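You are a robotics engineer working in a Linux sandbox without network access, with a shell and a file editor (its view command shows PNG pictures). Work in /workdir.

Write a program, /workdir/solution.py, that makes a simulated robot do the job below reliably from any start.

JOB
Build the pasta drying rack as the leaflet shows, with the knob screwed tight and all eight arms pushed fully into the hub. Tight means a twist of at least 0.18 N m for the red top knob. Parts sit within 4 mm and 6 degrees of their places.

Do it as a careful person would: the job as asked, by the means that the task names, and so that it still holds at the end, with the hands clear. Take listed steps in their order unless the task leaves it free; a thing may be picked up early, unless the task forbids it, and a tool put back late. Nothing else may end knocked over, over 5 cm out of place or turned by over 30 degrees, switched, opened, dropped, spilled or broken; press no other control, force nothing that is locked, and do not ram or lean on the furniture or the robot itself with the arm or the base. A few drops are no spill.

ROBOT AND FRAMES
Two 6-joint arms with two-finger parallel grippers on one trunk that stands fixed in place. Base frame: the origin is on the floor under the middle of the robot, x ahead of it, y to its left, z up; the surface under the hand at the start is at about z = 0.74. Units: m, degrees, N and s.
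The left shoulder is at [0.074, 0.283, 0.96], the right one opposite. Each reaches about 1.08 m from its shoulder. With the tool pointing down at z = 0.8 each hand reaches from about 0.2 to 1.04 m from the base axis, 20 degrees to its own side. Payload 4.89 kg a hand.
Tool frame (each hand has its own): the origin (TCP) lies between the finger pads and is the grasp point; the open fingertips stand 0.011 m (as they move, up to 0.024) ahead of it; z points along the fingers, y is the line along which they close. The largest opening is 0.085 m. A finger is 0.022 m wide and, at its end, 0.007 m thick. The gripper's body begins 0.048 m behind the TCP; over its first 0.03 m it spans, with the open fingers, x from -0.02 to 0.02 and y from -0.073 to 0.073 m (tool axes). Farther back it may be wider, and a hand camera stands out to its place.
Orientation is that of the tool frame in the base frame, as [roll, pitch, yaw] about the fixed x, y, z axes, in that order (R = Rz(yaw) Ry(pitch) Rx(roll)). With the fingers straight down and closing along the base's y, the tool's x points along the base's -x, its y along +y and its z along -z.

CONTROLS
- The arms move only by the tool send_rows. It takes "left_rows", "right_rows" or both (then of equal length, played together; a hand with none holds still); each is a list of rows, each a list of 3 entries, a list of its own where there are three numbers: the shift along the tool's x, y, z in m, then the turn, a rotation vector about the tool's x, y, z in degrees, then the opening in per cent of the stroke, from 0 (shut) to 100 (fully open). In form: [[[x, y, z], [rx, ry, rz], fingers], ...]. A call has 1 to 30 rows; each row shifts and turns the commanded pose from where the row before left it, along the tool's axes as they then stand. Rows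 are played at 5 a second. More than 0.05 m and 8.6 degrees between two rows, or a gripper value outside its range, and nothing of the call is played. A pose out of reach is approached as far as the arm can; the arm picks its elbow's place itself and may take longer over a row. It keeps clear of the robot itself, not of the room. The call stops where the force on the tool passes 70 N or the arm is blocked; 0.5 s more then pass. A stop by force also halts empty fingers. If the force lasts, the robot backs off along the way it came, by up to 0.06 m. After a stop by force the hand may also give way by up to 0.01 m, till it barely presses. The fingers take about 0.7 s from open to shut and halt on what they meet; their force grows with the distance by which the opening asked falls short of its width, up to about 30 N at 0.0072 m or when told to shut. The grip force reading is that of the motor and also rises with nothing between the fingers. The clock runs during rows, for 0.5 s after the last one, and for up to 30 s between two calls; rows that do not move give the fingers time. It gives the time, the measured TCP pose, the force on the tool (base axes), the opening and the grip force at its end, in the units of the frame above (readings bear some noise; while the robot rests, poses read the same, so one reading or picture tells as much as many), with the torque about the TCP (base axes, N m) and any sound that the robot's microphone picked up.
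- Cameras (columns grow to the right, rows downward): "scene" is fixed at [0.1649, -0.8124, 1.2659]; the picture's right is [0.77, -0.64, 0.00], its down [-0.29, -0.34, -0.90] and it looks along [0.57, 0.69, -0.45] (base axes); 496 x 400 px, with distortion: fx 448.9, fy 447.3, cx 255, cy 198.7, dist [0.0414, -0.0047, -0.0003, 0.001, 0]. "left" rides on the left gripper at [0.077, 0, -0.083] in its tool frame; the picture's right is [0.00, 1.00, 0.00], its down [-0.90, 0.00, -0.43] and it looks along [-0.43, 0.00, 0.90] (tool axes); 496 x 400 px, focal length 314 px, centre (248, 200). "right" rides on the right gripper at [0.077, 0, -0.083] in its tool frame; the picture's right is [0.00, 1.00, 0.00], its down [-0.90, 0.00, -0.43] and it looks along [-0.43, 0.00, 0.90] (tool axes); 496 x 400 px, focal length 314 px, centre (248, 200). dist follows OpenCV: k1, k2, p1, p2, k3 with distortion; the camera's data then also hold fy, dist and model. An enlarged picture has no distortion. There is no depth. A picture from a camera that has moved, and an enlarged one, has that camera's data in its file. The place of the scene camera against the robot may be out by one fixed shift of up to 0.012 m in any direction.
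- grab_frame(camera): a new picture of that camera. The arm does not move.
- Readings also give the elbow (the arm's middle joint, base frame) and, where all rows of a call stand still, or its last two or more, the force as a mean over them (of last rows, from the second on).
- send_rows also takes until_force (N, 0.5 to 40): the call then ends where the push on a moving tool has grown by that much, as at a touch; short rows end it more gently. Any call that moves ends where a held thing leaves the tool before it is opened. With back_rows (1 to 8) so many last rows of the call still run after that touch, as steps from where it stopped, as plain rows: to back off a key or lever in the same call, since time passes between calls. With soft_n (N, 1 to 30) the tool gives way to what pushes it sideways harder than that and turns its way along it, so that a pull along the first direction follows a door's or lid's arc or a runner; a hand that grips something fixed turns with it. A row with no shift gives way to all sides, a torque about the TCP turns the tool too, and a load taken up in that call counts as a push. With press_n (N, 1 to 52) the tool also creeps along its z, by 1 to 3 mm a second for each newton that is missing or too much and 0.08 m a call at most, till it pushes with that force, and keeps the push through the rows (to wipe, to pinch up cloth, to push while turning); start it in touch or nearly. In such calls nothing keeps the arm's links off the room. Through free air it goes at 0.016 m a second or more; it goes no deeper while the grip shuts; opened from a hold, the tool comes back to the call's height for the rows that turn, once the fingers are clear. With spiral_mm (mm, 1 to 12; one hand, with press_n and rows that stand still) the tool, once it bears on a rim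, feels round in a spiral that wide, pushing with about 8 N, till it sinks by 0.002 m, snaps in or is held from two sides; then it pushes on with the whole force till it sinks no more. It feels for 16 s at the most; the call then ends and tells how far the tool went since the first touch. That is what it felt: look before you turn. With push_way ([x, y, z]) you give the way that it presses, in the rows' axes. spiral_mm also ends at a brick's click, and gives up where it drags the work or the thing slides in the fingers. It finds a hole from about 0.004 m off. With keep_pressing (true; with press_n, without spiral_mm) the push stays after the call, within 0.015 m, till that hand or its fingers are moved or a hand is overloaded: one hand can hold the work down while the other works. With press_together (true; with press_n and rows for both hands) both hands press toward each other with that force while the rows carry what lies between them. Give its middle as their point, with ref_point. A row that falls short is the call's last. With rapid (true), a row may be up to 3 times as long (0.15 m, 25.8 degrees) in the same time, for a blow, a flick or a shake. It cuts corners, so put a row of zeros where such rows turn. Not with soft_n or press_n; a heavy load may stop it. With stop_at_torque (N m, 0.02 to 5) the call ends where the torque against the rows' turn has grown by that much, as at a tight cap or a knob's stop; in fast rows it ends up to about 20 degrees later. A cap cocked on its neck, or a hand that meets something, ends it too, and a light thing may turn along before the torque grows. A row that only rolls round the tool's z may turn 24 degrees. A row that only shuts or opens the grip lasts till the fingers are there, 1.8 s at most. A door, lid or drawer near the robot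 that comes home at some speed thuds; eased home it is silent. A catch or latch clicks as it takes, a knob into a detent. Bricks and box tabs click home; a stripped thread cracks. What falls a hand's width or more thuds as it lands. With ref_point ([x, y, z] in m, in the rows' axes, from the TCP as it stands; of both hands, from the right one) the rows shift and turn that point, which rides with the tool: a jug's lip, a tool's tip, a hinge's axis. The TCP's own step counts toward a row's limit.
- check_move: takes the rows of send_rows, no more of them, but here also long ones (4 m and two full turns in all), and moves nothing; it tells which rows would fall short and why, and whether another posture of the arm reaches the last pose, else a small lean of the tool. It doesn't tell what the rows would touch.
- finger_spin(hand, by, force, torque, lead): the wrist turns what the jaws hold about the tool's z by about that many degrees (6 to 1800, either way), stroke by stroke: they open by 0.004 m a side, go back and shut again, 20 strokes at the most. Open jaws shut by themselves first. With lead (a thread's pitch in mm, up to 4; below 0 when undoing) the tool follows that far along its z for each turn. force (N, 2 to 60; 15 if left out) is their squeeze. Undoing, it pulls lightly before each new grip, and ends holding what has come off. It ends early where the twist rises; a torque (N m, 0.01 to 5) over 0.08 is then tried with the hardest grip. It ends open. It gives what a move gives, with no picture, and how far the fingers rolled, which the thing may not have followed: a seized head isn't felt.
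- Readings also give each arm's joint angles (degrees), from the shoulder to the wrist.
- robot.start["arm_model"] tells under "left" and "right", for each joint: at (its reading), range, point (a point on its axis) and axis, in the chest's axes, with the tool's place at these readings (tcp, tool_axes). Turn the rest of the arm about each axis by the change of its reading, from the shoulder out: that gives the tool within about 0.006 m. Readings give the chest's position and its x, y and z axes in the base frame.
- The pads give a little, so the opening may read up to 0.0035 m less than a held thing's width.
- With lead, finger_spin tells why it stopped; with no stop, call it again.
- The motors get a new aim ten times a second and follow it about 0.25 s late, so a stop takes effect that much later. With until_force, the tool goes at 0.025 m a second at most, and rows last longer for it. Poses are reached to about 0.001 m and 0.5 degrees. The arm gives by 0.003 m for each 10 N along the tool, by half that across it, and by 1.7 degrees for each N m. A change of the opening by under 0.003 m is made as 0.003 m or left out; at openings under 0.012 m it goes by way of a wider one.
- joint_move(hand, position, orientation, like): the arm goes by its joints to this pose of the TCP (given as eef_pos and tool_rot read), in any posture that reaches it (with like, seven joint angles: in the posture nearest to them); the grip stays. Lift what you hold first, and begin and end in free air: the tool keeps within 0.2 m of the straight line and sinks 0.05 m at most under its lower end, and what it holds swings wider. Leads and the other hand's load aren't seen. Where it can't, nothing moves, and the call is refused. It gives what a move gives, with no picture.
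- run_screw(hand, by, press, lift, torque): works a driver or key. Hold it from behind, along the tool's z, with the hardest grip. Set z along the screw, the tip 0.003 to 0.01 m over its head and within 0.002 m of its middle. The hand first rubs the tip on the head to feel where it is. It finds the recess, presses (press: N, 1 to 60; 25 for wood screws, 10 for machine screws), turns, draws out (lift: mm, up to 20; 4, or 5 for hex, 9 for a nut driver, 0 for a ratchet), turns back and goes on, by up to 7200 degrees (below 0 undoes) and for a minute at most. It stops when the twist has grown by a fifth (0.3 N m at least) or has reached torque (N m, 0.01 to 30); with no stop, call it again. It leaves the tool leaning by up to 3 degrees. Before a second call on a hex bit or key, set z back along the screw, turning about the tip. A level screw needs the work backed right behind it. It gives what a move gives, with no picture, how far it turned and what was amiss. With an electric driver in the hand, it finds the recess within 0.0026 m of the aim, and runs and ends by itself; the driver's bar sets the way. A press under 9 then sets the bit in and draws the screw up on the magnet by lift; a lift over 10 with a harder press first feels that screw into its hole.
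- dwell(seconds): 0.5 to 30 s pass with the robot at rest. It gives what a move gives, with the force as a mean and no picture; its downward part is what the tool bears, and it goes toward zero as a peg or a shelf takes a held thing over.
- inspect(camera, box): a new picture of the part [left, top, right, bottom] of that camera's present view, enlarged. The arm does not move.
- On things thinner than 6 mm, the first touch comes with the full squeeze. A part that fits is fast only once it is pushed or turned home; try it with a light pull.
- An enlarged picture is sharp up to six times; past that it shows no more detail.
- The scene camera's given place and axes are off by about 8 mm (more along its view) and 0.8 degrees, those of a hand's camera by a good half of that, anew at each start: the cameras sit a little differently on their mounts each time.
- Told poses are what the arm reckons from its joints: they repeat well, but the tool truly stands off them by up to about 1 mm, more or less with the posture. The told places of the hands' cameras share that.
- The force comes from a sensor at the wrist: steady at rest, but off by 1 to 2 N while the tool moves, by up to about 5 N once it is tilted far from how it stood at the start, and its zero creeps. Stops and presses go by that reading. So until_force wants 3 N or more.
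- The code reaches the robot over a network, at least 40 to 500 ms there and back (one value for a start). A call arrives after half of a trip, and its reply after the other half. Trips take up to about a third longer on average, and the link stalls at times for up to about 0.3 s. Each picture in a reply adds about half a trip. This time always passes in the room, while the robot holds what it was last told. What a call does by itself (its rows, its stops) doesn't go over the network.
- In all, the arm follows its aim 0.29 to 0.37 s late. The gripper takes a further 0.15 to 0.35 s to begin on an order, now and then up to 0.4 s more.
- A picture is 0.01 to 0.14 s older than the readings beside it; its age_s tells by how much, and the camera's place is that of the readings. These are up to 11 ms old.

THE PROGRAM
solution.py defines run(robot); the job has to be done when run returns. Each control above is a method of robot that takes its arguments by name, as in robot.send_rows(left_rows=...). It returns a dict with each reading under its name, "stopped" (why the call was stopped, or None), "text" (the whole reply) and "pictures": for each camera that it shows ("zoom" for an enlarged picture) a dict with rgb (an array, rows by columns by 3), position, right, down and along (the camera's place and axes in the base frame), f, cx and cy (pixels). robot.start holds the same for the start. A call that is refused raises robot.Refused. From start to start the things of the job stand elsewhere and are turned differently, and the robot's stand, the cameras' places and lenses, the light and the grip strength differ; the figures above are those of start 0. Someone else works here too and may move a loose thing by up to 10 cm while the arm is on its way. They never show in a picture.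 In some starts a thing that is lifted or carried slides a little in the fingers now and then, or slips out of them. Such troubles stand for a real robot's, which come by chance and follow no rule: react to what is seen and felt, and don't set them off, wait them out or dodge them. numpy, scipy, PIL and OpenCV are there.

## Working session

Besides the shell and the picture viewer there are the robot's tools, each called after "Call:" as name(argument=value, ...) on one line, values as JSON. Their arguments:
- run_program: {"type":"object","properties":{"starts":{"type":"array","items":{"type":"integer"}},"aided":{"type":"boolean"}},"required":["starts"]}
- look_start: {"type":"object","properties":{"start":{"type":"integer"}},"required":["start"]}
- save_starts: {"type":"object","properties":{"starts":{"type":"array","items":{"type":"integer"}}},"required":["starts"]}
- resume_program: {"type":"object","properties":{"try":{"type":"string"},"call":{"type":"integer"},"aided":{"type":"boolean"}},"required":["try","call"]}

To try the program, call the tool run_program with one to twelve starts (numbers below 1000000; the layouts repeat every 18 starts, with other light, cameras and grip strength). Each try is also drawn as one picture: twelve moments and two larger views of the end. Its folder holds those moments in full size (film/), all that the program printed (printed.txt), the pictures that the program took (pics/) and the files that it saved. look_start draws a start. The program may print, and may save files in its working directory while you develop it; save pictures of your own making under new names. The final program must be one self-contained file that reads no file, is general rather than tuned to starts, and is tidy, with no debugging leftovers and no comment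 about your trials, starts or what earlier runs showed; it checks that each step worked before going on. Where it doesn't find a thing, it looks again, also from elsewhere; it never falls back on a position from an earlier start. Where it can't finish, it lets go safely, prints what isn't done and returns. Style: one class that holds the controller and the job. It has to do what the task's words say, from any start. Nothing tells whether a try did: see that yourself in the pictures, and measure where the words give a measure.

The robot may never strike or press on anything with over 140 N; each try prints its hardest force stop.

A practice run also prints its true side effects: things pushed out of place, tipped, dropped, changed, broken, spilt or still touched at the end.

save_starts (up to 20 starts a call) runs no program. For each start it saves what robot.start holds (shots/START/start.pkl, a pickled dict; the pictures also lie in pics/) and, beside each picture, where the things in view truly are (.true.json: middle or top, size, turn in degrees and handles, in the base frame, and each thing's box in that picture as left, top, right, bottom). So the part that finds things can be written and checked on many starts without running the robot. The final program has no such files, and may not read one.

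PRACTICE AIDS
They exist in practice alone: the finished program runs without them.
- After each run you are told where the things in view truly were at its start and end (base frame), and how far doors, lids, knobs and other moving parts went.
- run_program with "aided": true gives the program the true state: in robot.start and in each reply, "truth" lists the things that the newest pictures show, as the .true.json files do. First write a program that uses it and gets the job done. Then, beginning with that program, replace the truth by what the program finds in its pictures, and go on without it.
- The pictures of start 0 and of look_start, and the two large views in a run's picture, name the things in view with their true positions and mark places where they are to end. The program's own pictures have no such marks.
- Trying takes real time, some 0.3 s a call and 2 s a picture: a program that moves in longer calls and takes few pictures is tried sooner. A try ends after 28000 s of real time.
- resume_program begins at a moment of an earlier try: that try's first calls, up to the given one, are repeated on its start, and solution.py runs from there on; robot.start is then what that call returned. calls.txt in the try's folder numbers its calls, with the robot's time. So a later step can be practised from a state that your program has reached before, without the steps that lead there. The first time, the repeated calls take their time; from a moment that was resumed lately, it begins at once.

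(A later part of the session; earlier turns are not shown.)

View /workdir/m.png

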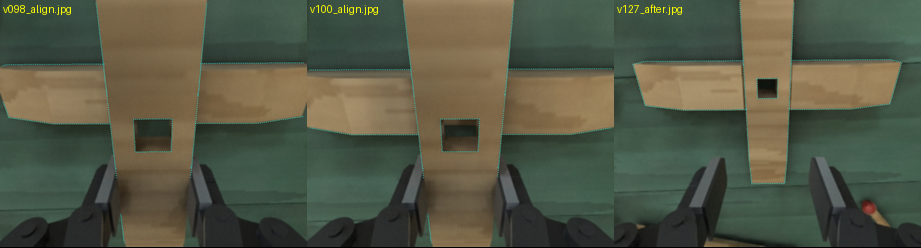

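```bash
cd /workdir && wc -l src/*.py dev/*.py && cat src/a_geometry.py src/b_shapes.py src/c_robot.py
```

```text
   69 src/a_geometry.py
  133 src/b_shapes.py
  141 src/c_robot.py
  172 src/d_vision.py
  191 src/e_search.py
   49 src/e_take.py
  315 src/f_controller.py
   40 dev/base0.py
   13 dev/base1.py
   26 dev/cal0.py
   16 dev/e1.py
   38 dev/e2.py
   28 dev/e3.py
    9 dev/e4.py
   65 dev/geo0.py
   18 dev/geo1.py
   48 dev/harness.py
   27 dev/kin.py
    3 dev/lib.py
   16 dev/mont.py
   20 dev/ortho0.py
   38 dev/t_search.py
   32 dev/tools.py
   68 dev/vis0.py
   10 dev/x1.py
   16 dev/x2.py
   17 dev/x3.py
 1618 total
"""Builds the pasta drying rack: feet, post, hub, collar, knob and eight arms."""
from functools import cache
from itertools import product
from types import SimpleNamespace as Record

import cv2
import numpy as np
from scipy import ndimage
from scipy.spatial import ConvexHull, cKDTree
from scipy.spatial.transform import Rotation

X, Y, Z = np.eye(3)


# ---------------------------------------------------------------- poses (4 x 4 matrices)

def pose(place=(0, 0, 0), axes=np.eye(3)):
    out = np.eye(4)
    out[:3, :3], out[:3, 3] = axes, place
    return out


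def shift(*vector):
    return pose(np.ravel(vector))


def turn(axis, degrees):
    return pose(axes=Rotation.from_rotvec(np.radians(degrees) * np.asarray(axis)).as_matrix())


def twist(vector):
    """The pose of a shift (m) and a rotation vector (radians)."""
    return pose(vector[:3], cv2.Rodrigues(np.asarray(vector[3:], float))[0])


def inverse(frame):
    return pose(-frame[:3, :3].T @ frame[:3, 3], frame[:3, :3].T)


def apply(frame, points):
    return np.asarray(points) @ frame[:3, :3].T + frame[:3, 3]


def length(vectors):
    return np.linalg.norm(vectors, axis=-1)


def unit(vector):
    return np.asarray(vector) / max(length(vector), 1e-12)


def heading(vector):
    return np.degrees(np.arctan2(vector[1], vector[0]))


def angle(a, b):
    return np.degrees(np.arccos(np.clip(unit(a) @ unit(b), -1, 1)))


def rotation_vector(start, end):
    """The turn from one pose to another, in degrees about the axes of the first."""
    return Rotation.from_matrix(start[:3, :3].T @ end[:3, :3]).as_rotvec(degrees=True)


def tool_down(place, yaw=0.0, tilt=0.0):
    """A tool pose with the fingers down; a positive tilt swings them to the camera's side."""
    return shift(place) @ turn(Z, yaw) @ turn(Y, 180 + tilt)


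# ---------------------------------------------------------------- the parts

FOOT_HEIGHT, POST_BODY, HUB_HEIGHT, COLLAR_HEIGHT = 0.028, 0.200, 0.028, 0.012
TENON, TOP_TENON, STUD, THREAD_PITCH_MM = 0.0267, 0.026, 0.026, 1.25
HUB_RADIUS, HOLE_DEPTH, ARM_LENGTH = 0.029, 0.018, 0.140


def ring(radius, z, corners=32):
    around = (np.arange(corners) + 0.5) * 2 * np.pi / corners
    return np.c_[radius * np.cos(around), radius * np.sin(around), np.full(corners, z)] / 1000


def polygon(width, z, corners):
    return ring(width / 2 / np.cos(np.pi / corners), z, corners)


def turned(*profile):
    """A convex solid turned about z, from (z, radius) pairs in mm."""
    return np.vstack([ring(radius, z) for z, radius in profile])


def prism(corners, *profile):
    """A convex prism along z, from (z, width across the flats) pairs in mm."""
    return np.vstack([polygon(width, z, corners) for z, width in profile])


def plank(*profile):
    """A convex piece of a foot, from (x, z) pairs in mm."""
    return np.array([(x, y, z) for x, z in profile for y in (-18, 18)]) / 1000


def cuboid(low, high):
    return np.array(list(product(*zip(low, high)))) / 1000


def solid(corners, colour):
    planes = np.unique(ConvexHull(corners).equations.round(6), axis=0)
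    return Record(corners=corners, planes=planes, colour=colour, middle=corners.mean(0),
                  radius=length(corners - corners.mean(0)).max())


def shape(pieces, rims=(), middle=0.0, spacing=0.003):
    """Convex solids and hole rims with their colours, the middle, and points on the surface."""
    solids, skin = [solid(*piece) for piece in pieces], []
    for each in solids:
        low, high = each.corners.min(0) - 0.002, each.corners.max(0) + 0.002
        grid = np.stack(np.meshgrid(*map(np.arange, low, high, [spacing] * 3)), -1).reshape(-1, 3)
        outside = grid @ each.planes[:, :3].T + each.planes[:, 3]
        gap, face = outside.max(1), outside.argmax(1)
        near = abs(gap) < 0.6 * spacing
        skin.append(grid[near] - gap[near, None] * each.planes[face[near], :3])
    return Record(solids=solids, rims=rims, middle=middle * Z, skin=np.vstack(skin))


def foot(notch_up):
    outer = [(110, 0), (110, 16.4), (70.7, 28)]
    if notch_up:
        half = plank((18.2, 0), *outer, (19.6, 28), (18.2, 26.6))
    else:
        half = plank((18.2, 1.4), (19.6, 0), *outer, (18.2, 28))
    low = 0 if notch_up else 14
    bridge = plank((-18.2, low), (18.2, low), (18.2, low + 14), (-18.2, low + 14))
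    rims = [(polygon(16.3, low + 14, 4), Z, "wood"), (polygon(16.3, low, 4), -Z, "wood")]
    return shape([(half, "wood"), (half * (-1, 1, 1), "wood"), (bridge, "wood")], rims, 0.014)


SHAPES = {
    "lower foot": foot(notch_up=True),
    "upper foot": foot(notch_up=False),
    "post": shape([(prism(4, (-26.7, 12.6), (-24.8, 16), (0, 16)), "wood"),
                   (turned((0, 17), (9, 17), (20, 12)), "wood"),
                   (turned((20, 12), (29.3, 14.6), (39.7, 12)), "wood"),
                   (turned((39.7, 12), (174.5, 12)), "wood"),
                   (turned((174.5, 12), (187.6, 17), (200, 17)), "wood"),
                   (prism(4, (200, 12), (223.7, 12), (226.2, 8)), "wood"),
                   (turned((226.2, 3.8), (252, 3.8)), "steel")], middle=0.105),
    "hub": shape([(prism(8, (0, 58), (28, 58)), "red")],
                 [(polygon(12.35, 28, 4), Z, "red"), (polygon(12.35, 0, 4), -Z, "red")], 0.014),
    "collar": shape([(turned((0, 16.6), (0.4, 17), (11.6, 17), (12, 16.6)), "wood")],
                    [(ring(4.4, 12), Z, "wood"), (ring(4.4, 0), -Z, "wood")], 0.006),
    "knob": shape([(turned((0, 12), (4.4, 12)), "red"),
                   (turned((4.4, 12), (8, 16), (22, 16), (29, 12), (30.5, 1)), "red")],
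                  [(ring(4, 0), -Z, "red")], 0.015),
    "arm": shape([(turned((0, 3.7), (2.1, 5), (125, 5)), "wood"),
                  (turned((125, 5), (128, 7.4), (132, 8), (136, 7.4), (140, 4)), "red")], middle=0.070),
    "tray": shape([(cuboid((-130, -40, 0), (130, 40, 4)), "wood"),
                   (cuboid((-130, -40, 4), (130, -30, 20)), "wood"),
                   (cuboid((-130, 30, 4), (130, 40, 20)), "wood")], middle=0.010),
    "block": shape([(prism(4, (0, 60), (30, 60)), "wood")], middle=0.015),
}

# Where each part sits in the frame of the lower foot.
SEATS = {
    "lower foot": pose(),
    "upper foot": turn(Z, 90),
    "post": shift(FOOT_HEIGHT * Z),
    "hub": shift((FOOT_HEIGHT + POST_BODY) * Z),
    "collar": shift((FOOT_HEIGHT + POST_BODY + HUB_HEIGHT) * Z),
    "knob": shift((FOOT_HEIGHT + POST_BODY + HUB_HEIGHT + COLLAR_HEIGHT) * Z),
}


def arm_seat(hole):
    """Where an arm sits in the frame of the hub; its z runs from its tip to its ball."""
    return turn(Z, 45 * hole) @ shift(HUB_RADIUS - HOLE_DEPTH, 0, HUB_HEIGHT / 2) @ turn(Y, 90)


def joined(placed):
    """One shape out of (kind, pose) pairs."""
    placed = [(SHAPES[kind], at) for kind, at in placed]
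    return Record(
        solids=[solid(apply(at, s.corners), s.colour) for each, at in placed for s in each.solids],
        rims=[(apply(at, rim), at[:3, :3] @ out, colour) for each, at in placed for rim, out, colour in each.rims],
        middle=apply(placed[0][1], placed[0][0].middle),
        skin=np.vstack([apply(at, each.skin) for each, at in placed]))


def part(kind, at):
    return Record(kind=kind, shape=SHAPES[kind], at=at)


def middle(thing):
    return apply(thing.at, thing.shape.middle)


def skin(thing):
    return apply(thing.at, thing.shape.skin)


def without(things, *left_out):
    return [thing for thing in things if not any(thing is each for each in left_out)]


# ---------------------------------------------------------------- the robot's arms

STROKE = 0.085
CAMERA_TILT = 25.45
MOUNT = shift(0.077, 0, -0.0825) @ turn(Y, -CAMERA_TILT) @ turn(Z, 90)
SHOULDER = np.array([0.06, -0.42, 0.96])
UPPER_ARM, FOREARM, ELBOW_OFFSET, WRIST_OFFSET, WRIST_LINK, HAND_LINK = 0.425, 0.392, 0.007, 0.127, 0.1, 0.242
JOINT_LOW = np.array([-100, -60, 22, -62, 22, -172])
JOINT_HIGH = np.array([100, 100, 155, 268, 158, 172])
MIRROR = {"right": np.eye(4), "left": np.diag([1.0, -1, 1, 1])}
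OTHER = {"right": "left", "left": "right"}


def linkage(joints):
    """The right arm's tool pose, and its links as (from, to, radius), at these joint angles."""
    pan, lift, elbow, pitch, swing, roll = np.radians(joints)
    ahead = np.array([np.cos(pan), np.sin(pan), 0])
    side = np.array([-ahead[1], ahead[0], 0])
    bend = SHOULDER + ELBOW_OFFSET * side + UPPER_ARM * (np.sin(lift) * ahead + np.cos(lift) * Z)
    first = bend + FOREARM * (np.sin(lift + elbow) * ahead + np.cos(lift + elbow) * Z)
    second = first + WRIST_OFFSET * side
    slope = lift + elbow - pitch
    link = np.cos(slope) * ahead - np.sin(slope) * Z
    third = second + WRIST_LINK * link
    z = np.cos(swing) * side - np.sin(swing) * (np.cos(slope) * Z + np.sin(slope) * ahead)
    x = -np.cos(roll) * link - np.sin(roll) * np.cross(z, link)
    links = [(bend - 0.01 * side, bend + 0.13 * side, 0.065), (bend, first, 0.05), (first - 0.02 * side, second, 0.05),
             (second - 0.02 * link, third + 0.01 * link, 0.048), (third - 0.02 * z, third + 0.09 * z, 0.045)]
    return pose(third + HAND_LINK * z, np.c_[x, np.cross(z, x), z]), links


def tool_at(hand, joints):
    return MIRROR[hand] @ linkage(joints)[0] @ MIRROR[hand]


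def links_at(hand, joints):
    return [(apply(MIRROR[hand], a), apply(MIRROR[hand], b), radius) for a, b, radius in linkage(joints)[1]]


def joints_for(hand, tool, margin=0.0):
    """The joint angles for a tool pose, or None where it is out of comfortable reach."""
    tool = MIRROR[hand] @ tool @ MIRROR[hand]
    x, z = tool[:3, 0], tool[:3, 2]
    third = tool[:3, 3] - HAND_LINK * z - SHOULDER
    reach = np.hypot(third[0], third[1])
    if reach < 0.2:
        return None
    pan = np.arctan2(third[1], third[0]) - np.arcsin((ELBOW_OFFSET + WRIST_OFFSET) / reach)
    ahead = np.array([np.cos(pan), np.sin(pan), 0])
    swing = np.arccos(np.clip(z[1] * ahead[0] - z[0] * ahead[1], -1, 1))
    slope = np.arctan2(-z @ ahead, -z[2])
    link = np.cos(slope) * ahead - np.sin(slope) * Z
    first = third - WRIST_LINK * link
    out, up = first @ ahead, first[2]
    bent = (out ** 2 + up ** 2 - UPPER_ARM ** 2 - FOREARM ** 2) / (2 * UPPER_ARM * FOREARM)
    if abs(bent) > 1:
        return None
    elbow = np.arccos(bent)
    lift = np.arctan2(out, up) - np.arctan2(FOREARM * np.sin(elbow), UPPER_ARM + FOREARM * bent)
    roll = np.arctan2(-x @ np.cross(z, link), -x @ link)
    joints = np.degrees([pan, lift, elbow, lift + elbow - slope, swing, roll])
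    joints[3] = (joints[3] + 76) % 360 - 76
    return joints if (joints > JOINT_LOW + margin).all() and (joints < JOINT_HIGH - margin).all() else None


def fingertip(opening):
    """How far the fingertips stand ahead of the TCP."""
    return np.sqrt(0.0573 ** 2 - (opening / 2 - 0.0055) ** 2) - 0.0327


def hand_boxes(opening):
    """The hand as (low, high) boxes in the tool frame, for its half with y > 0."""
    pad, tip = opening / 2, fingertip(opening)
    return np.array([[(-0.011, pad, tip - 0.014), (0.011, pad + 0.008, tip)],
                     [(-0.011, pad, tip - 0.040), (0.011, pad + 0.014, tip - 0.014)],
                     [(-0.018, max(pad - 0.004, 0), -0.05), (0.018, pad + 0.026, tip - 0.040)],
                     [(-0.020, 0, -0.11), (0.020, 0.072, -0.048)],
                     [(-0.056, 0, -0.16), (0.040, 0.040, -0.083)],
                     [(0.030, 0, -0.12), (0.102, 0.016, -0.079)]])


def hand_shape(opening):
    """What of the hand can hide something from a camera."""
    return Record(solids=[solid(cuboid(low - 1, high + 1) * (1, side, 1), "hand")
                          for low, high in 1000 * hand_boxes(opening)[:3] for side in (1, -1)])


def hand_gaps(tool, opening, points):
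    """The distance of each point from the hand."""
    local = apply(inverse(tool), points)
    local[:, 1] = abs(local[:, 1])
    boxes = hand_boxes(opening)[:, :, None]
    beyond = np.maximum(boxes[:, 0] - local, local - boxes[:, 1])
    return (length(np.maximum(beyond, 0)) + np.minimum(beyond.max(2), 0)).min(0)


def link_balls(hand, joints):
    """The forearm and wrist as centres and radii of balls."""
    balls = [(centre, radius) for a, b, radius in links_at(hand, joints)
             for centre in np.linspace(a, b, int(length(b - a) / 0.035) + 2)]
    return np.array([b[0] for b in balls]), np.array([b[1] for b in balls])


def straight(start, end, step=0.045, degrees=8.0):
    """Poses along a straight line, without the first one."""
    spin = rotation_vector(start, end)
    count = int(max(length(end[:3, 3] - start[:3, 3]) / step, length(spin) / degrees)) + 1
    return [shift((end[:3, 3] - start[:3, 3]) * share) @ start @ turn(spin, share)
            for share in np.arange(1, count + 1) / count]


def by_joints(hand, start, end):
    """Poses along an even turn of all joints, without the first one."""
    count = int(abs(end - start).max() / 8) + 1
    while True:
        poses = [tool_at(hand, joints) for joints in np.linspace(start, end, count + 1)]
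        worst = max(max(length(b[:3, 3] - a[:3, 3]) / 0.046, length(rotation_vector(a, b)) / 8.2)
                    for a, b in zip(poses, poses[1:]))
        if worst <= 1:
            return poses[1:]
        count = int(count * worst) + 1


def arm_points(hand, tool, opening):
    """Points on the surface of a hand and its arm."""
    boxes = [np.stack(np.meshgrid(*[np.linspace(a, b, int((b - a) / 0.008) + 2) for a, b in box.T]), -1).reshape(-1, 3)
             for box in hand_boxes(opening)]
    points = [apply(tool, np.vstack(boxes) * (1, side, 1)) for side in (1, -1)]
    joints = joints_for(hand, tool, -15)
    if joints is not None:
        ways = np.array([unit(way) for way in product((-1, 0, 1), repeat=3)])
        points += [centre + radius * ways for centre, radius in zip(*link_balls(hand, joints))]
    return np.vstack(points)


def looking_at(target, distance, yaw=0.0, tilt=0.0):
    """The tool pose whose camera has the target a little above the middle of its picture."""
    camera = tool_down((0, 0, 0), yaw, tilt) @ MOUNT
    return tool_down(target - apply(camera, distance * unit([0, -0.15, 1])), yaw, tilt)
```

```bash
cd /workdir && cat src/d_vision.py src/e_search.py src/e_take.py
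```

```text
# ---------------------------------------------------------------- measuring in pictures

TABLE_COLOUR = np.array([72.0, 95.0, 80.0])


def colour_gain(rgb):
    """Factors that take out a camera's brightness and colour cast, judged by the green table."""
    smooth = cv2.GaussianBlur(rgb, (0, 0), 2).astype(np.float32).reshape(-1, 3)
    red, green, blue = smooth.T
    greenness = (2 * green - 1.5 * red - 0.5 * blue) / (smooth.sum(1) + 30)
    return TABLE_COLOUR / np.median(smooth[greenness > 0.6 * np.percentile(greenness, 90)], axis=0)


def colour_signals(rgb):
    red, green, blue = np.moveaxis(rgb, -1, 0)
    return {"red": red - 1.5 * green + 0.5 * blue, "wood": np.minimum(red - blue, 2 * (green - blue))}


def make_view(picture, gain, mount_error, opening):
    """A hand camera's picture, ready for measuring."""
    axes = Rotation.from_matrix(np.c_[picture["right"], picture["down"], picture["along"]]).as_matrix()
    told = pose(picture["position"], axes)
    rgb = cv2.GaussianBlur((picture["rgb"] * gain).astype(np.float32), (0, 0), 0.7)
    tool = told @ inverse(MOUNT)
    return Record(rgb=rgb, signals=colour_signals(rgb), at=told @ mount_error, tool=tool, opening=opening,
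                  focus=picture["f"], centre=np.array([picture["cx"], picture["cy"]]),
                  size=np.array(rgb.shape[1::-1]), cover=[Record(shape=hand_shape(opening), at=tool)])


def project(view, points):
    local = (points - view.at[:3, 3]) @ view.at[:3, :3]
    return local[..., :2] / np.maximum(local[..., 2:], 0.01) * view.focus + view.centre


def sample(image, pixels):
    pixels = (pixels - 0.5).astype(np.float32)
    return cv2.remap(image, pixels[..., 0], pixels[..., 1], cv2.INTER_LINEAR, borderMode=cv2.BORDER_REPLICATE)


def in_picture(view, pixels, border=3):
    return ((pixels > border) & (pixels < view.size - border)).all(-1)


def hidden(eye, points, things):
    """Which points one of the things hides from the eye."""
    covered = np.zeros(len(points), bool)
    for thing in things:
        back = inverse(thing.at)
        start = apply(back, eye)
        rays = apply(back, points) - start
        span = length(rays)
        rays = rays / span[:, None]
        for each in thing.shape.solids:
            along = rays @ (each.middle - start)
            near = ~covered & (along ** 2 > length(each.middle - start) ** 2 - each.radius ** 2)
            if near.any():
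                rate = rays[near] @ each.planes[:, :3].T + 1e-12
                crossing = -(each.planes[:, :3] @ start + each.planes[:, 3] + 0.0003) / rate
                enters = np.where(rate < 0, crossing, 0).max(1)
                leaves = np.where(rate > 0, crossing, 9).min(1)
                covered[near] = (enters < leaves) & (enters < span[near] - 0.002)
    return covered


def outline(thing, view, cover, step=3.0):
    """The visible edges of a thing: points in its frame, their outward normals in the picture, and colours."""
    eye = apply(inverse(thing.at), view.at[:3, 3])
    hulls = []
    for each in thing.shape.solids:
        pixels = project(view, apply(thing.at, each.corners))
        if (pixels.max(0) > 0).all() and (pixels.min(0) < view.size).all():
            order = cv2.convexHull(pixels.astype(np.float32), returnPoints=False)[:, 0]
            hulls.append((each.corners[order], pixels[order], each.colour, 1))
    rims = [(rim, project(view, apply(thing.at, rim)), colour, -1) for rim, out, colour in thing.shape.rims
            if angle(out, eye - rim.mean(0)) < 72]
    points, normals, red = [np.zeros((0, 3))], [np.zeros((0, 2))], [np.zeros(0, bool)]
    for corners, pixels, colour, outward in hulls + rims:
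        if colour == "steel":
            continue
        sides = np.roll(pixels, -1, 0) - pixels
        spans = length(sides) + 1e-9
        ends = np.r_[0, np.cumsum(spans)]
        marks = np.arange(step / 2, ends[-1], step)
        side = np.searchsorted(ends, marks) - 1
        share = ((marks - ends[side]) / spans[side])[:, None]
        found = corners[side] + (np.roll(corners, -1, 0) - corners)[side] * share
        winding = np.sign((pixels[:, 0] * sides[:, 1] - pixels[:, 1] * sides[:, 0]).sum())
        normal = outward * winding * sides[side, ::-1] * (1, -1) / spans[side, None]
        beside = project(view, apply(thing.at, found)) + 1.5 * normal
        keep = in_picture(view, beside, 4)
        for _, other, other_colour, _ in hulls if outward > 0 else ():
            if other is not pixels and other_colour == colour:
                edges, offsets = np.roll(other, -1, 0) - other, beside[:, None] - other
                keep &= (edges[:, 0] * offsets[..., 1] < edges[:, 1] * offsets[..., 0]).any(1)
        points.append(found[keep])
        normals.append(normal[keep])
        red.append(np.full(keep.sum(), colour == "red"))
    points, normals, red = map(np.concatenate, (points, normals, red))
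    seen = ~hidden(view.at[:3, 3], apply(thing.at, points), [thing, *cover, *view.cover])
    return points[seen], normals[seen], red[seen]


def find_edges(view, pixels, normals, red, reach):
    """How far along each normal the part's colour ends, and whether it does so clearly."""
    steps = np.arange(-int(reach) - 4, int(reach) + 5)
    lines = pixels[:, None] + normals[:, None] * steps[:, None]
    signal = np.where(red[:, None], sample(view.signals["red"], lines), sample(view.signals["wood"], lines))
    fall, steps = signal[:, :-2] - signal[:, 2:], steps[1:-1]
    best = (fall * np.exp(-0.5 * (steps / (reach + 1)) ** 2))[:, 2:-2].argmax(1) + 2
    around = np.take_along_axis(fall, best[:, None] + np.arange(-2, 3), 1)
    weights = np.maximum(around - 0.3 * around[:, 2:3], 0) + 1e-9
    inside = np.take_along_axis(signal, best[:, None] - 1, 1)[:, 0]
    return steps[best] + weights @ np.arange(-2, 3) / weights.sum(1), (around[:, 2] > 5) & (inside > 8)


def freedom(pivot, millimetres, degrees):
    """How far a thing may be off its assumed pose, along and about the axes of a pivot."""
    return pivot, np.r_[np.broadcast_to(millimetres, 3) / 1000, np.radians(np.broadcast_to(degrees, 3))]


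def fit(movable, views, reaches, cover=(), camera_freedom=None):
    """Moves things, given as (thing, freedom), until their outlines lie on the edges in the views.

    Each thing gets `match`, the share of its visible outline that lies on an edge, `seen`, the number of
    outline points, and `doubt`, the covariance about its pivot. With camera_freedom the views move too, all
    alike, and that correction is returned.
    """
    spreads = np.concatenate([spread for _, (_, spread) in movable] + [camera_freedom or np.full(6, 1e-9)])
    guesses, cameras = [thing.at for thing, _ in movable], [view.at for view in views]
    change = np.zeros(len(spreads))
    for reach in reaches:
        marks = []
        for (index, (thing, _)), view in product(enumerate(movable), views):
            others = [other for other, _ in movable if other is not thing]
            points, normals, red = outline(thing, view, [*others, *cover])
            if len(points):
                pixels = project(view, apply(thing.at, points))
                scale = view.focus / length(apply(thing.at, points.mean(0)) - view.at[:3, 3])
                offsets, clear = find_edges(view, pixels, normals, red, max(reach * scale, 1.5))
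                marks.append(Record(index=index, view=view, points=points[clear], normals=normals[clear],
                                    edges=(pixels + normals * offsets[:, None])[clear], count=len(points),
                                    loose=max(0.4 * reach * scale, 0.6), near=max(0.0006 * scale, 1.0)))
        for _ in range(4):
            stiffness, pull = np.diag(spreads ** -2), -change / spreads ** 2
            for mark in marks:
                thing, (pivot, _) = movable[mark.index]
                places = apply(thing.at, mark.points)
                local = apply(inverse(mark.view.at), places)
                mark.misses = ((project(mark.view, places) - mark.edges) * mark.normals).sum(1)
                slope = np.c_[mark.normals, -(mark.normals * local[:, :2]).sum(1) / local[:, 2]]
                slope *= mark.view.focus / local[:, 2:]
                turned_slope = slope @ mark.view.at[:3, :3].T @ pivot[:3, :3]
                rates = np.c_[turned_slope, np.cross(apply(inverse(pivot), places), turned_slope),
                              -slope, -np.cross(local, slope)]
                weighted = rates.T / (1 + (mark.misses / mark.loose) ** 2) ** 2 / (2 * mark.loose) ** 2
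                columns = np.r_[6 * mark.index:6 * mark.index + 6, -6:0]
                stiffness[np.ix_(columns, columns)] += weighted @ rates
                pull[columns] -= weighted @ mark.misses
            change += np.linalg.solve(stiffness, pull)
            for (thing, (pivot, _)), guess, own in zip(movable, guesses, change.reshape(-1, 6)):
                thing.at = pivot @ twist(own) @ inverse(pivot) @ guess
            for view, camera in zip(views, cameras):
                view.at = camera @ twist(change[-6:])
    doubt = np.linalg.inv(stiffness)
    for index, (thing, _) in enumerate(movable):
        own = [mark for mark in marks if mark.index == index]
        thing.seen = sum(mark.count for mark in own)
        thing.match = sum((abs(mark.misses) < mark.near).sum() for mark in own) / max(thing.seen, 1)
        thing.doubt = doubt[6 * index:6 * index + 6, 6 * index:6 * index + 6]
    return twist(change[-6:])


# ---------------------------------------------------------------- finding things on the table

CELL = 0.003
GRID = np.stack(np.meshgrid(np.arange(0.25, 1.3, CELL), np.arange(-0.95, 0.85, CELL), indexing="ij"), -1)
LEAFLET_WIDTH, LEAFLET_DEPTH, LEAFLET_HEIGHT = 0.42, 0.193, 0.265
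KIT = {"lower foot": 1, "upper foot": 1, "post": 1, "hub": 1, "collar": 1, "knob": 1, "arm": 8}
FEET = ("lower foot", "upper foot")
UPRIGHT, LYING = pose(), turn(Y, 90)

# The ways that each kind can rest, with the headings to try; larger kinds come first.
RESTS = {
    "tray": [(UPRIGHT, range(0, 180, 5))],
    "post": [(LYING, range(0, 360, 5))],
    "lower foot": [(UPRIGHT, range(0, 180, 5))],
    "upper foot": [(UPRIGHT, range(0, 180, 5))],
    "hub": [(UPRIGHT, range(0, 45, 15))],
    "block": [(UPRIGHT, range(0, 90, 15))],
    "knob": [(UPRIGHT, [0])],
    "arm": [(turn(Y, 88.7), range(0, 360, 5))],
    "collar": [(UPRIGHT, [0])],
}


def resting(kind, rest):
    """The pose of a part that rests on the plane z = 0, with its middle over the origin."""
    centred = rest @ shift(-SHAPES[kind].middle)
    return shift(-apply(centred, SHAPES[kind].skin)[:, 2].min() * Z) @ centred


@cache
def stencils(kind, way, yaw):
    """For each colour of a resting part, a filter that is positive on it and negative around it."""
    at = turn(Z, yaw) @ resting(kind, RESTS[kind][way][0])
    half = int(length(apply(at, SHAPES[kind].skin)[:, :2]).max() / CELL) + 5
    areas = {}
    for each in SHAPES[kind].solids:
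        area = areas.setdefault(each.colour, np.zeros((8 * half + 4,) * 2, np.uint8))
        corners = (apply(at, each.corners)[:, 1::-1] / CELL + half) * 4 + 2
        cv2.fillConvexPoly(area, cv2.convexHull(corners.astype(np.int32)), 1)
    areas = {colour: area.reshape(2 * half + 1, 4, -1, 4).mean((1, 3)) for colour, area in areas.items()}
    beside = ndimage.distance_transform_edt(sum(areas.values()) < 0.3) > 1
    rings = {colour: beside & (ndimage.distance_transform_edt(area < 0.3) < 3.5) for colour, area in areas.items()}
    return {colour: (area / area.sum() - 0.8 * rings[colour] / rings[colour].sum()).astype(np.float32)
            for colour, area in areas.items() if colour != "steel"}


def from_above(view, height):
    """The picture laid onto the grid at a height; black where the camera does not see that place."""
    rgb = view.rgb.copy()
    for each in view.cover[0].shape.solids:
        cv2.fillConvexPoly(rgb, cv2.convexHull(project(view, apply(view.tool, each.corners)).astype(np.int32)), 0)
    pixels = project(view, np.dstack([GRID, np.full(GRID.shape[:2], height)]))
    return sample(rgb, pixels) * in_picture(view, pixels, 1)[..., None]


def largest_patch(mask):
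    labels, count = ndimage.label(mask)
    return labels == 1 + np.bincount(labels.ravel(), minlength=2)[1:].argmax()


def find_table(views, height):
    """The table top: its height, and for each grid cell how far that lies inside its edge."""
    green = np.zeros(GRID.shape[:2], bool)
    for view in views:
        r, g, b = np.moveaxis(from_above(view, height), -1, 0)
        green |= (g > 1.17 * r) & (g > 1.1 * b) & (g > 45)
    patch = cv2.morphologyEx(ndimage.binary_closing(green).astype(np.uint8), cv2.MORPH_OPEN, np.ones((19, 19)))
    top = np.zeros(patch.shape, np.uint8)
    cv2.fillConvexPoly(top, cv2.convexHull(np.argwhere(patch)[:, ::-1].astype(np.int32)), 1)
    inside = (ndimage.distance_transform_edt(top) - ndimage.distance_transform_edt(1 - top)) * CELL
    return Record(height=height, inside=inside)


def cells(points):
    index = np.rint((np.asarray(points)[..., :2] - GRID[0, 0]) / CELL).astype(int)
    return tuple(np.moveaxis(np.clip(index, 0, np.array(GRID.shape[:2]) - 1), -1, 0))


def find_leaflet(views, table):
    """The leaflet, which stands like a tent, from its lower front edge; None where there is none."""
    white = np.zeros(GRID.shape[:2], bool)
    for view in views:
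        r, g, b = np.moveaxis(from_above(view, table.height), -1, 0)
        white |= (r > 110) & (b > 0.85 * r) & (g < 1.13 * r)
    white = ndimage.binary_opening(white & (table.inside > 0.02), iterations=2)
    patch = largest_patch(ndimage.binary_closing(white, iterations=4))
    columns = np.flatnonzero(patch.any(0))
    if len(columns) * CELL < LEAFLET_WIDTH / 2:
        return None
    front = GRID[patch.argmax(0)[columns], columns]
    yaws = np.arange(-40, 40, 0.5)
    depths = front @ np.array([np.cos(np.radians(yaws)), np.sin(np.radians(yaws))])
    edge = np.percentile(depths, 10, axis=0)
    best = (abs(depths - edge) < 0.006).sum(0).argmax()
    ends = front[depths[:, best] < edge[best] + 0.04][[0, -1]]
    sideways = apply(turn(Z, -yaws[best]), [*ends.mean(0), 0])[1]
    tent = np.array([(x, y, z) for x, z in ((0, 0), (LEAFLET_DEPTH / 2, LEAFLET_HEIGHT), (LEAFLET_DEPTH, 0))
                     for y in (-LEAFLET_WIDTH / 2, LEAFLET_WIDTH / 2)])
    return Record(kind="leaflet", shape=shape([(tent, "paper")], spacing=0.008),
                  at=turn(Z, yaws[best]) @ shift(edge[best], sideways, table.height))


def candidates(kind, maps, table):
    """Resting poses at which the colour maps look like this kind, the best first."""
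    found = []
    for (corner, colours), (way, (rest, yaws)) in product(maps, enumerate(RESTS[kind])):
        scores = np.array([np.min([cv2.filter2D(colours[colour], -1, stencil, borderType=cv2.BORDER_CONSTANT)
                                   for colour, stencil in stencils(kind, way, yaw).items()], axis=0) for yaw in yaws])
        best = scores.max(0)
        for row, column in np.argwhere((best > 0.2) & (best == ndimage.maximum_filter(best, 7))):
            at = shift(*GRID[corner[0] + row, corner[1] + column], table.height)
            found.append((best[row, column],
                          at @ turn(Z, yaws[scores[:, row, column].argmax()]) @ resting(kind, rest)))
    return sorted(found, key=lambda each: -each[0])


def lying_freedom(thing, millimetres=6, degrees=5, least_rise=0):
    """The freedom of a loose thing, which may also lean on another one if it is long."""
    axis = thing.at[:3, 2] if thing.kind in ("arm", "post") else thing.at[:3, 0]
    rise, roll, lean = {"arm": (8, 0.01, 6), "post": (5, 20, 3)}.get(thing.kind, (1.5, 0.5, 0.5))
    return freedom(shift(middle(thing)) @ turn(Z, heading(axis)),
                   (millimetres, millimetres, max(rise, least_rise)), (roll, lean, degrees))


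def footprint(things):
    covered = np.zeros(GRID.shape[:2], bool)
    for thing in things:
        covered[cells(skin(thing))] = True
    return cv2.dilate(covered.astype(np.uint8), np.ones((2, 2))) > 0


def overlap(thing, others):
    """The share of a thing that lies on or under others, seen from above; small things may lie in the tray."""
    ignored = ("leaflet", "tray") if thing.kind in ("arm", "knob", "hub") else ("leaflet",)
    return footprint([other for other in others if other.kind not in ignored])[cells(skin(thing))].mean()


def best_reading(guess, views, cover, least_rise=0):
    """Fits a loose thing, trying also the poses and kinds that look almost the same."""
    readings = [part(guess.kind, guess.at)]
    fit([(readings[0], lying_freedom(guess, least_rise=least_rise))], views, (0.008, 0.005, 0.003, 0.0015), cover)
    if readings[0].match < 0.3:
        return readings[0]
    rolls = {"hub": (0, 45), "post": (0, 22.5, 45, 67.5)}.get(guess.kind, [0])
    readings = [part(kind, readings[0].at @ turn(Z, roll))
                for kind, roll in product(FEET if guess.kind in FEET else [guess.kind], rolls)]
    for each in readings:
        fit([(each, lying_freedom(each, least_rise=least_rise))], views, (0.002, 0.001, 0.0005), cover)
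    best = max(readings, key=lambda each: each.match)
    best.notch_up = readings[0].match - readings[-1].match
    return best


def search(views, table, wanted, known=(), least_rise=0):
    """Looks for so many things of each kind, apart from the known ones."""
    free = table.inside > -0.03
    for thing in known:
        if thing.kind == "leaflet":
            local = apply(inverse(thing.at), np.dstack([GRID, np.zeros(free.shape)]))
            free &= (local[..., 0] < 0.005) | (abs(local[..., 1]) > LEAFLET_WIDTH / 2 + local[..., 0] / 4)
    maps = []
    for view in views:
        rgb = from_above(view, table.height + 0.012) * free[..., None]
        for window in ndimage.find_objects(rgb.any(2).astype(int)):
            signals = colour_signals(rgb[window])
            maps.append(((window[0].start, window[1].start),
                         {"wood": np.clip(signals["wood"] / 70, 0, 1), "red": np.clip(signals["red"] / 45, 0, 1)}))
    found = []
    for kind in RESTS:
        kinds = [each for each in (FEET if kind in FEET else [kind]) for _ in range(wanted.get(each, 0))]
        if not kinds or kind == FEET[1]:
            continue
        tried, chosen = [], []
        for score, at in candidates(kind, maps, table):
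            sure = [other for other in tried if other.match > 0.8]
            if len(tried) >= 10 + 3 * len(kinds) or len(sure) >= len(kinds) and score < 0.5:
                break
            if overlap(part(kind, at), [*known, *found, *sure]) < 0.5:
                tried.append(best_reading(part(kind, at), views, [*known, *found], least_rise))
                tried[-1].score = score
        for thing in sorted(tried, key=lambda each: -each.match - each.score / 2):
            good = thing.match > (0.55 if kind in KIT else 0.35) and thing.seen > 8
            if good and len(chosen) < len(kinds) and overlap(thing, [*known, *found, *chosen]) < 0.5:
                chosen.append(thing)
        if kind in FEET and len(chosen) == len(kinds) == 2:
            for thing, own in zip(sorted(chosen, key=lambda each: -each.notch_up), FEET):
                thing.kind, thing.shape = own, SHAPES[own]
        found += chosen
    return found


# ---------------------------------------------------------------- ways to take a part

LOOK_BACK = 0.11

# Where a lying round part can be taken: (place along its axis, width, cost).
STATIONS = {
    "post": [(z / 1000, 0.024, abs(z - 110) / 100) for z in (60, 85, 110, 135, 158)],
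    "arm": [(z / 1000, 0.010, abs(z - 80) / 40) for z in (35, 50, 65, 73, 80, 90, 100)],
    "knob": [(0.015, 0.032, 0)],
}


def pinches(thing):
    """The places where the fingers can close on a thing: (point, direction, width, cost)."""
    axes = thing.at[:3, :3]
    standing = abs(axes[2, 2]) > 0.7
    if thing.kind in FEET:
        closing, width = (axes[:, 1], 0.036) if standing else (axes[:, 2], 0.028)
        return [(apply(thing.at, (x / 1000, 0, 0.014)), closing, width, abs(abs(x) - 36) / 40)
                for x in (-75, -55, -36, 36, 55, 75)]
    if standing:
        width, step = {"hub": (0.058, 45), "collar": (0.034, 15), "knob": (0.032, 15)}.get(thing.kind, (0.024, 15))
        return [(middle(thing), axes @ turn(Z, yaw)[:3, 0], width, 0) for yaw in range(0, 180, step)]
    if thing.kind in STATIONS:
        return [(apply(thing.at, z * Z), unit(np.cross(Z, axes[:, 2])), width, cost)
                for z, width, cost in STATIONS[thing.kind]]
    return [(middle(thing), axes[:, 2], {"hub": HUB_HEIGHT, "collar": COLLAR_HEIGHT}[thing.kind], 0)]


def grips(thing, tilts, table_height):
    """Tool poses for taking a thing from above, tilted about the fingers' line of closing."""
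    deepest = {"arm": 0.008, "post": 0.014, "collar": 0.0035, "knob": 0.009, "hub": 0.005}.get(thing.kind, 0.007)
    found = []
    for (point, closing, width, cost), side, tilt in product(pinches(thing), (1, -1), tilts):
        up = Z
        if thing.kind in ("arm", "post"):
            up = np.cross(thing.at[:3, 2], closing)
            up = up * np.sign(up[2])
        y = side * unit(closing - (closing @ up) * up)
        depth = min(deepest, point[2] - table_height - 0.0012)
        lean = np.radians(tilt)
        corner = np.array([-0.011 * np.clip(tilt / 15, -1, 1), 0, fingertip(width)])
        turned_down = pose(point - depth * up, np.c_[np.cross(y, up), y, up]) @ turn(Y, 180 + tilt)
        spare = (0.011 - abs(corner[0])) * abs(np.sin(lean))
        found.append(Record(tool=shift(spare * up) @ turned_down @ shift(-corner), width=width, tilt=tilt,
                            point=point, cost=cost + abs(tilt) / 40))
    return found
```

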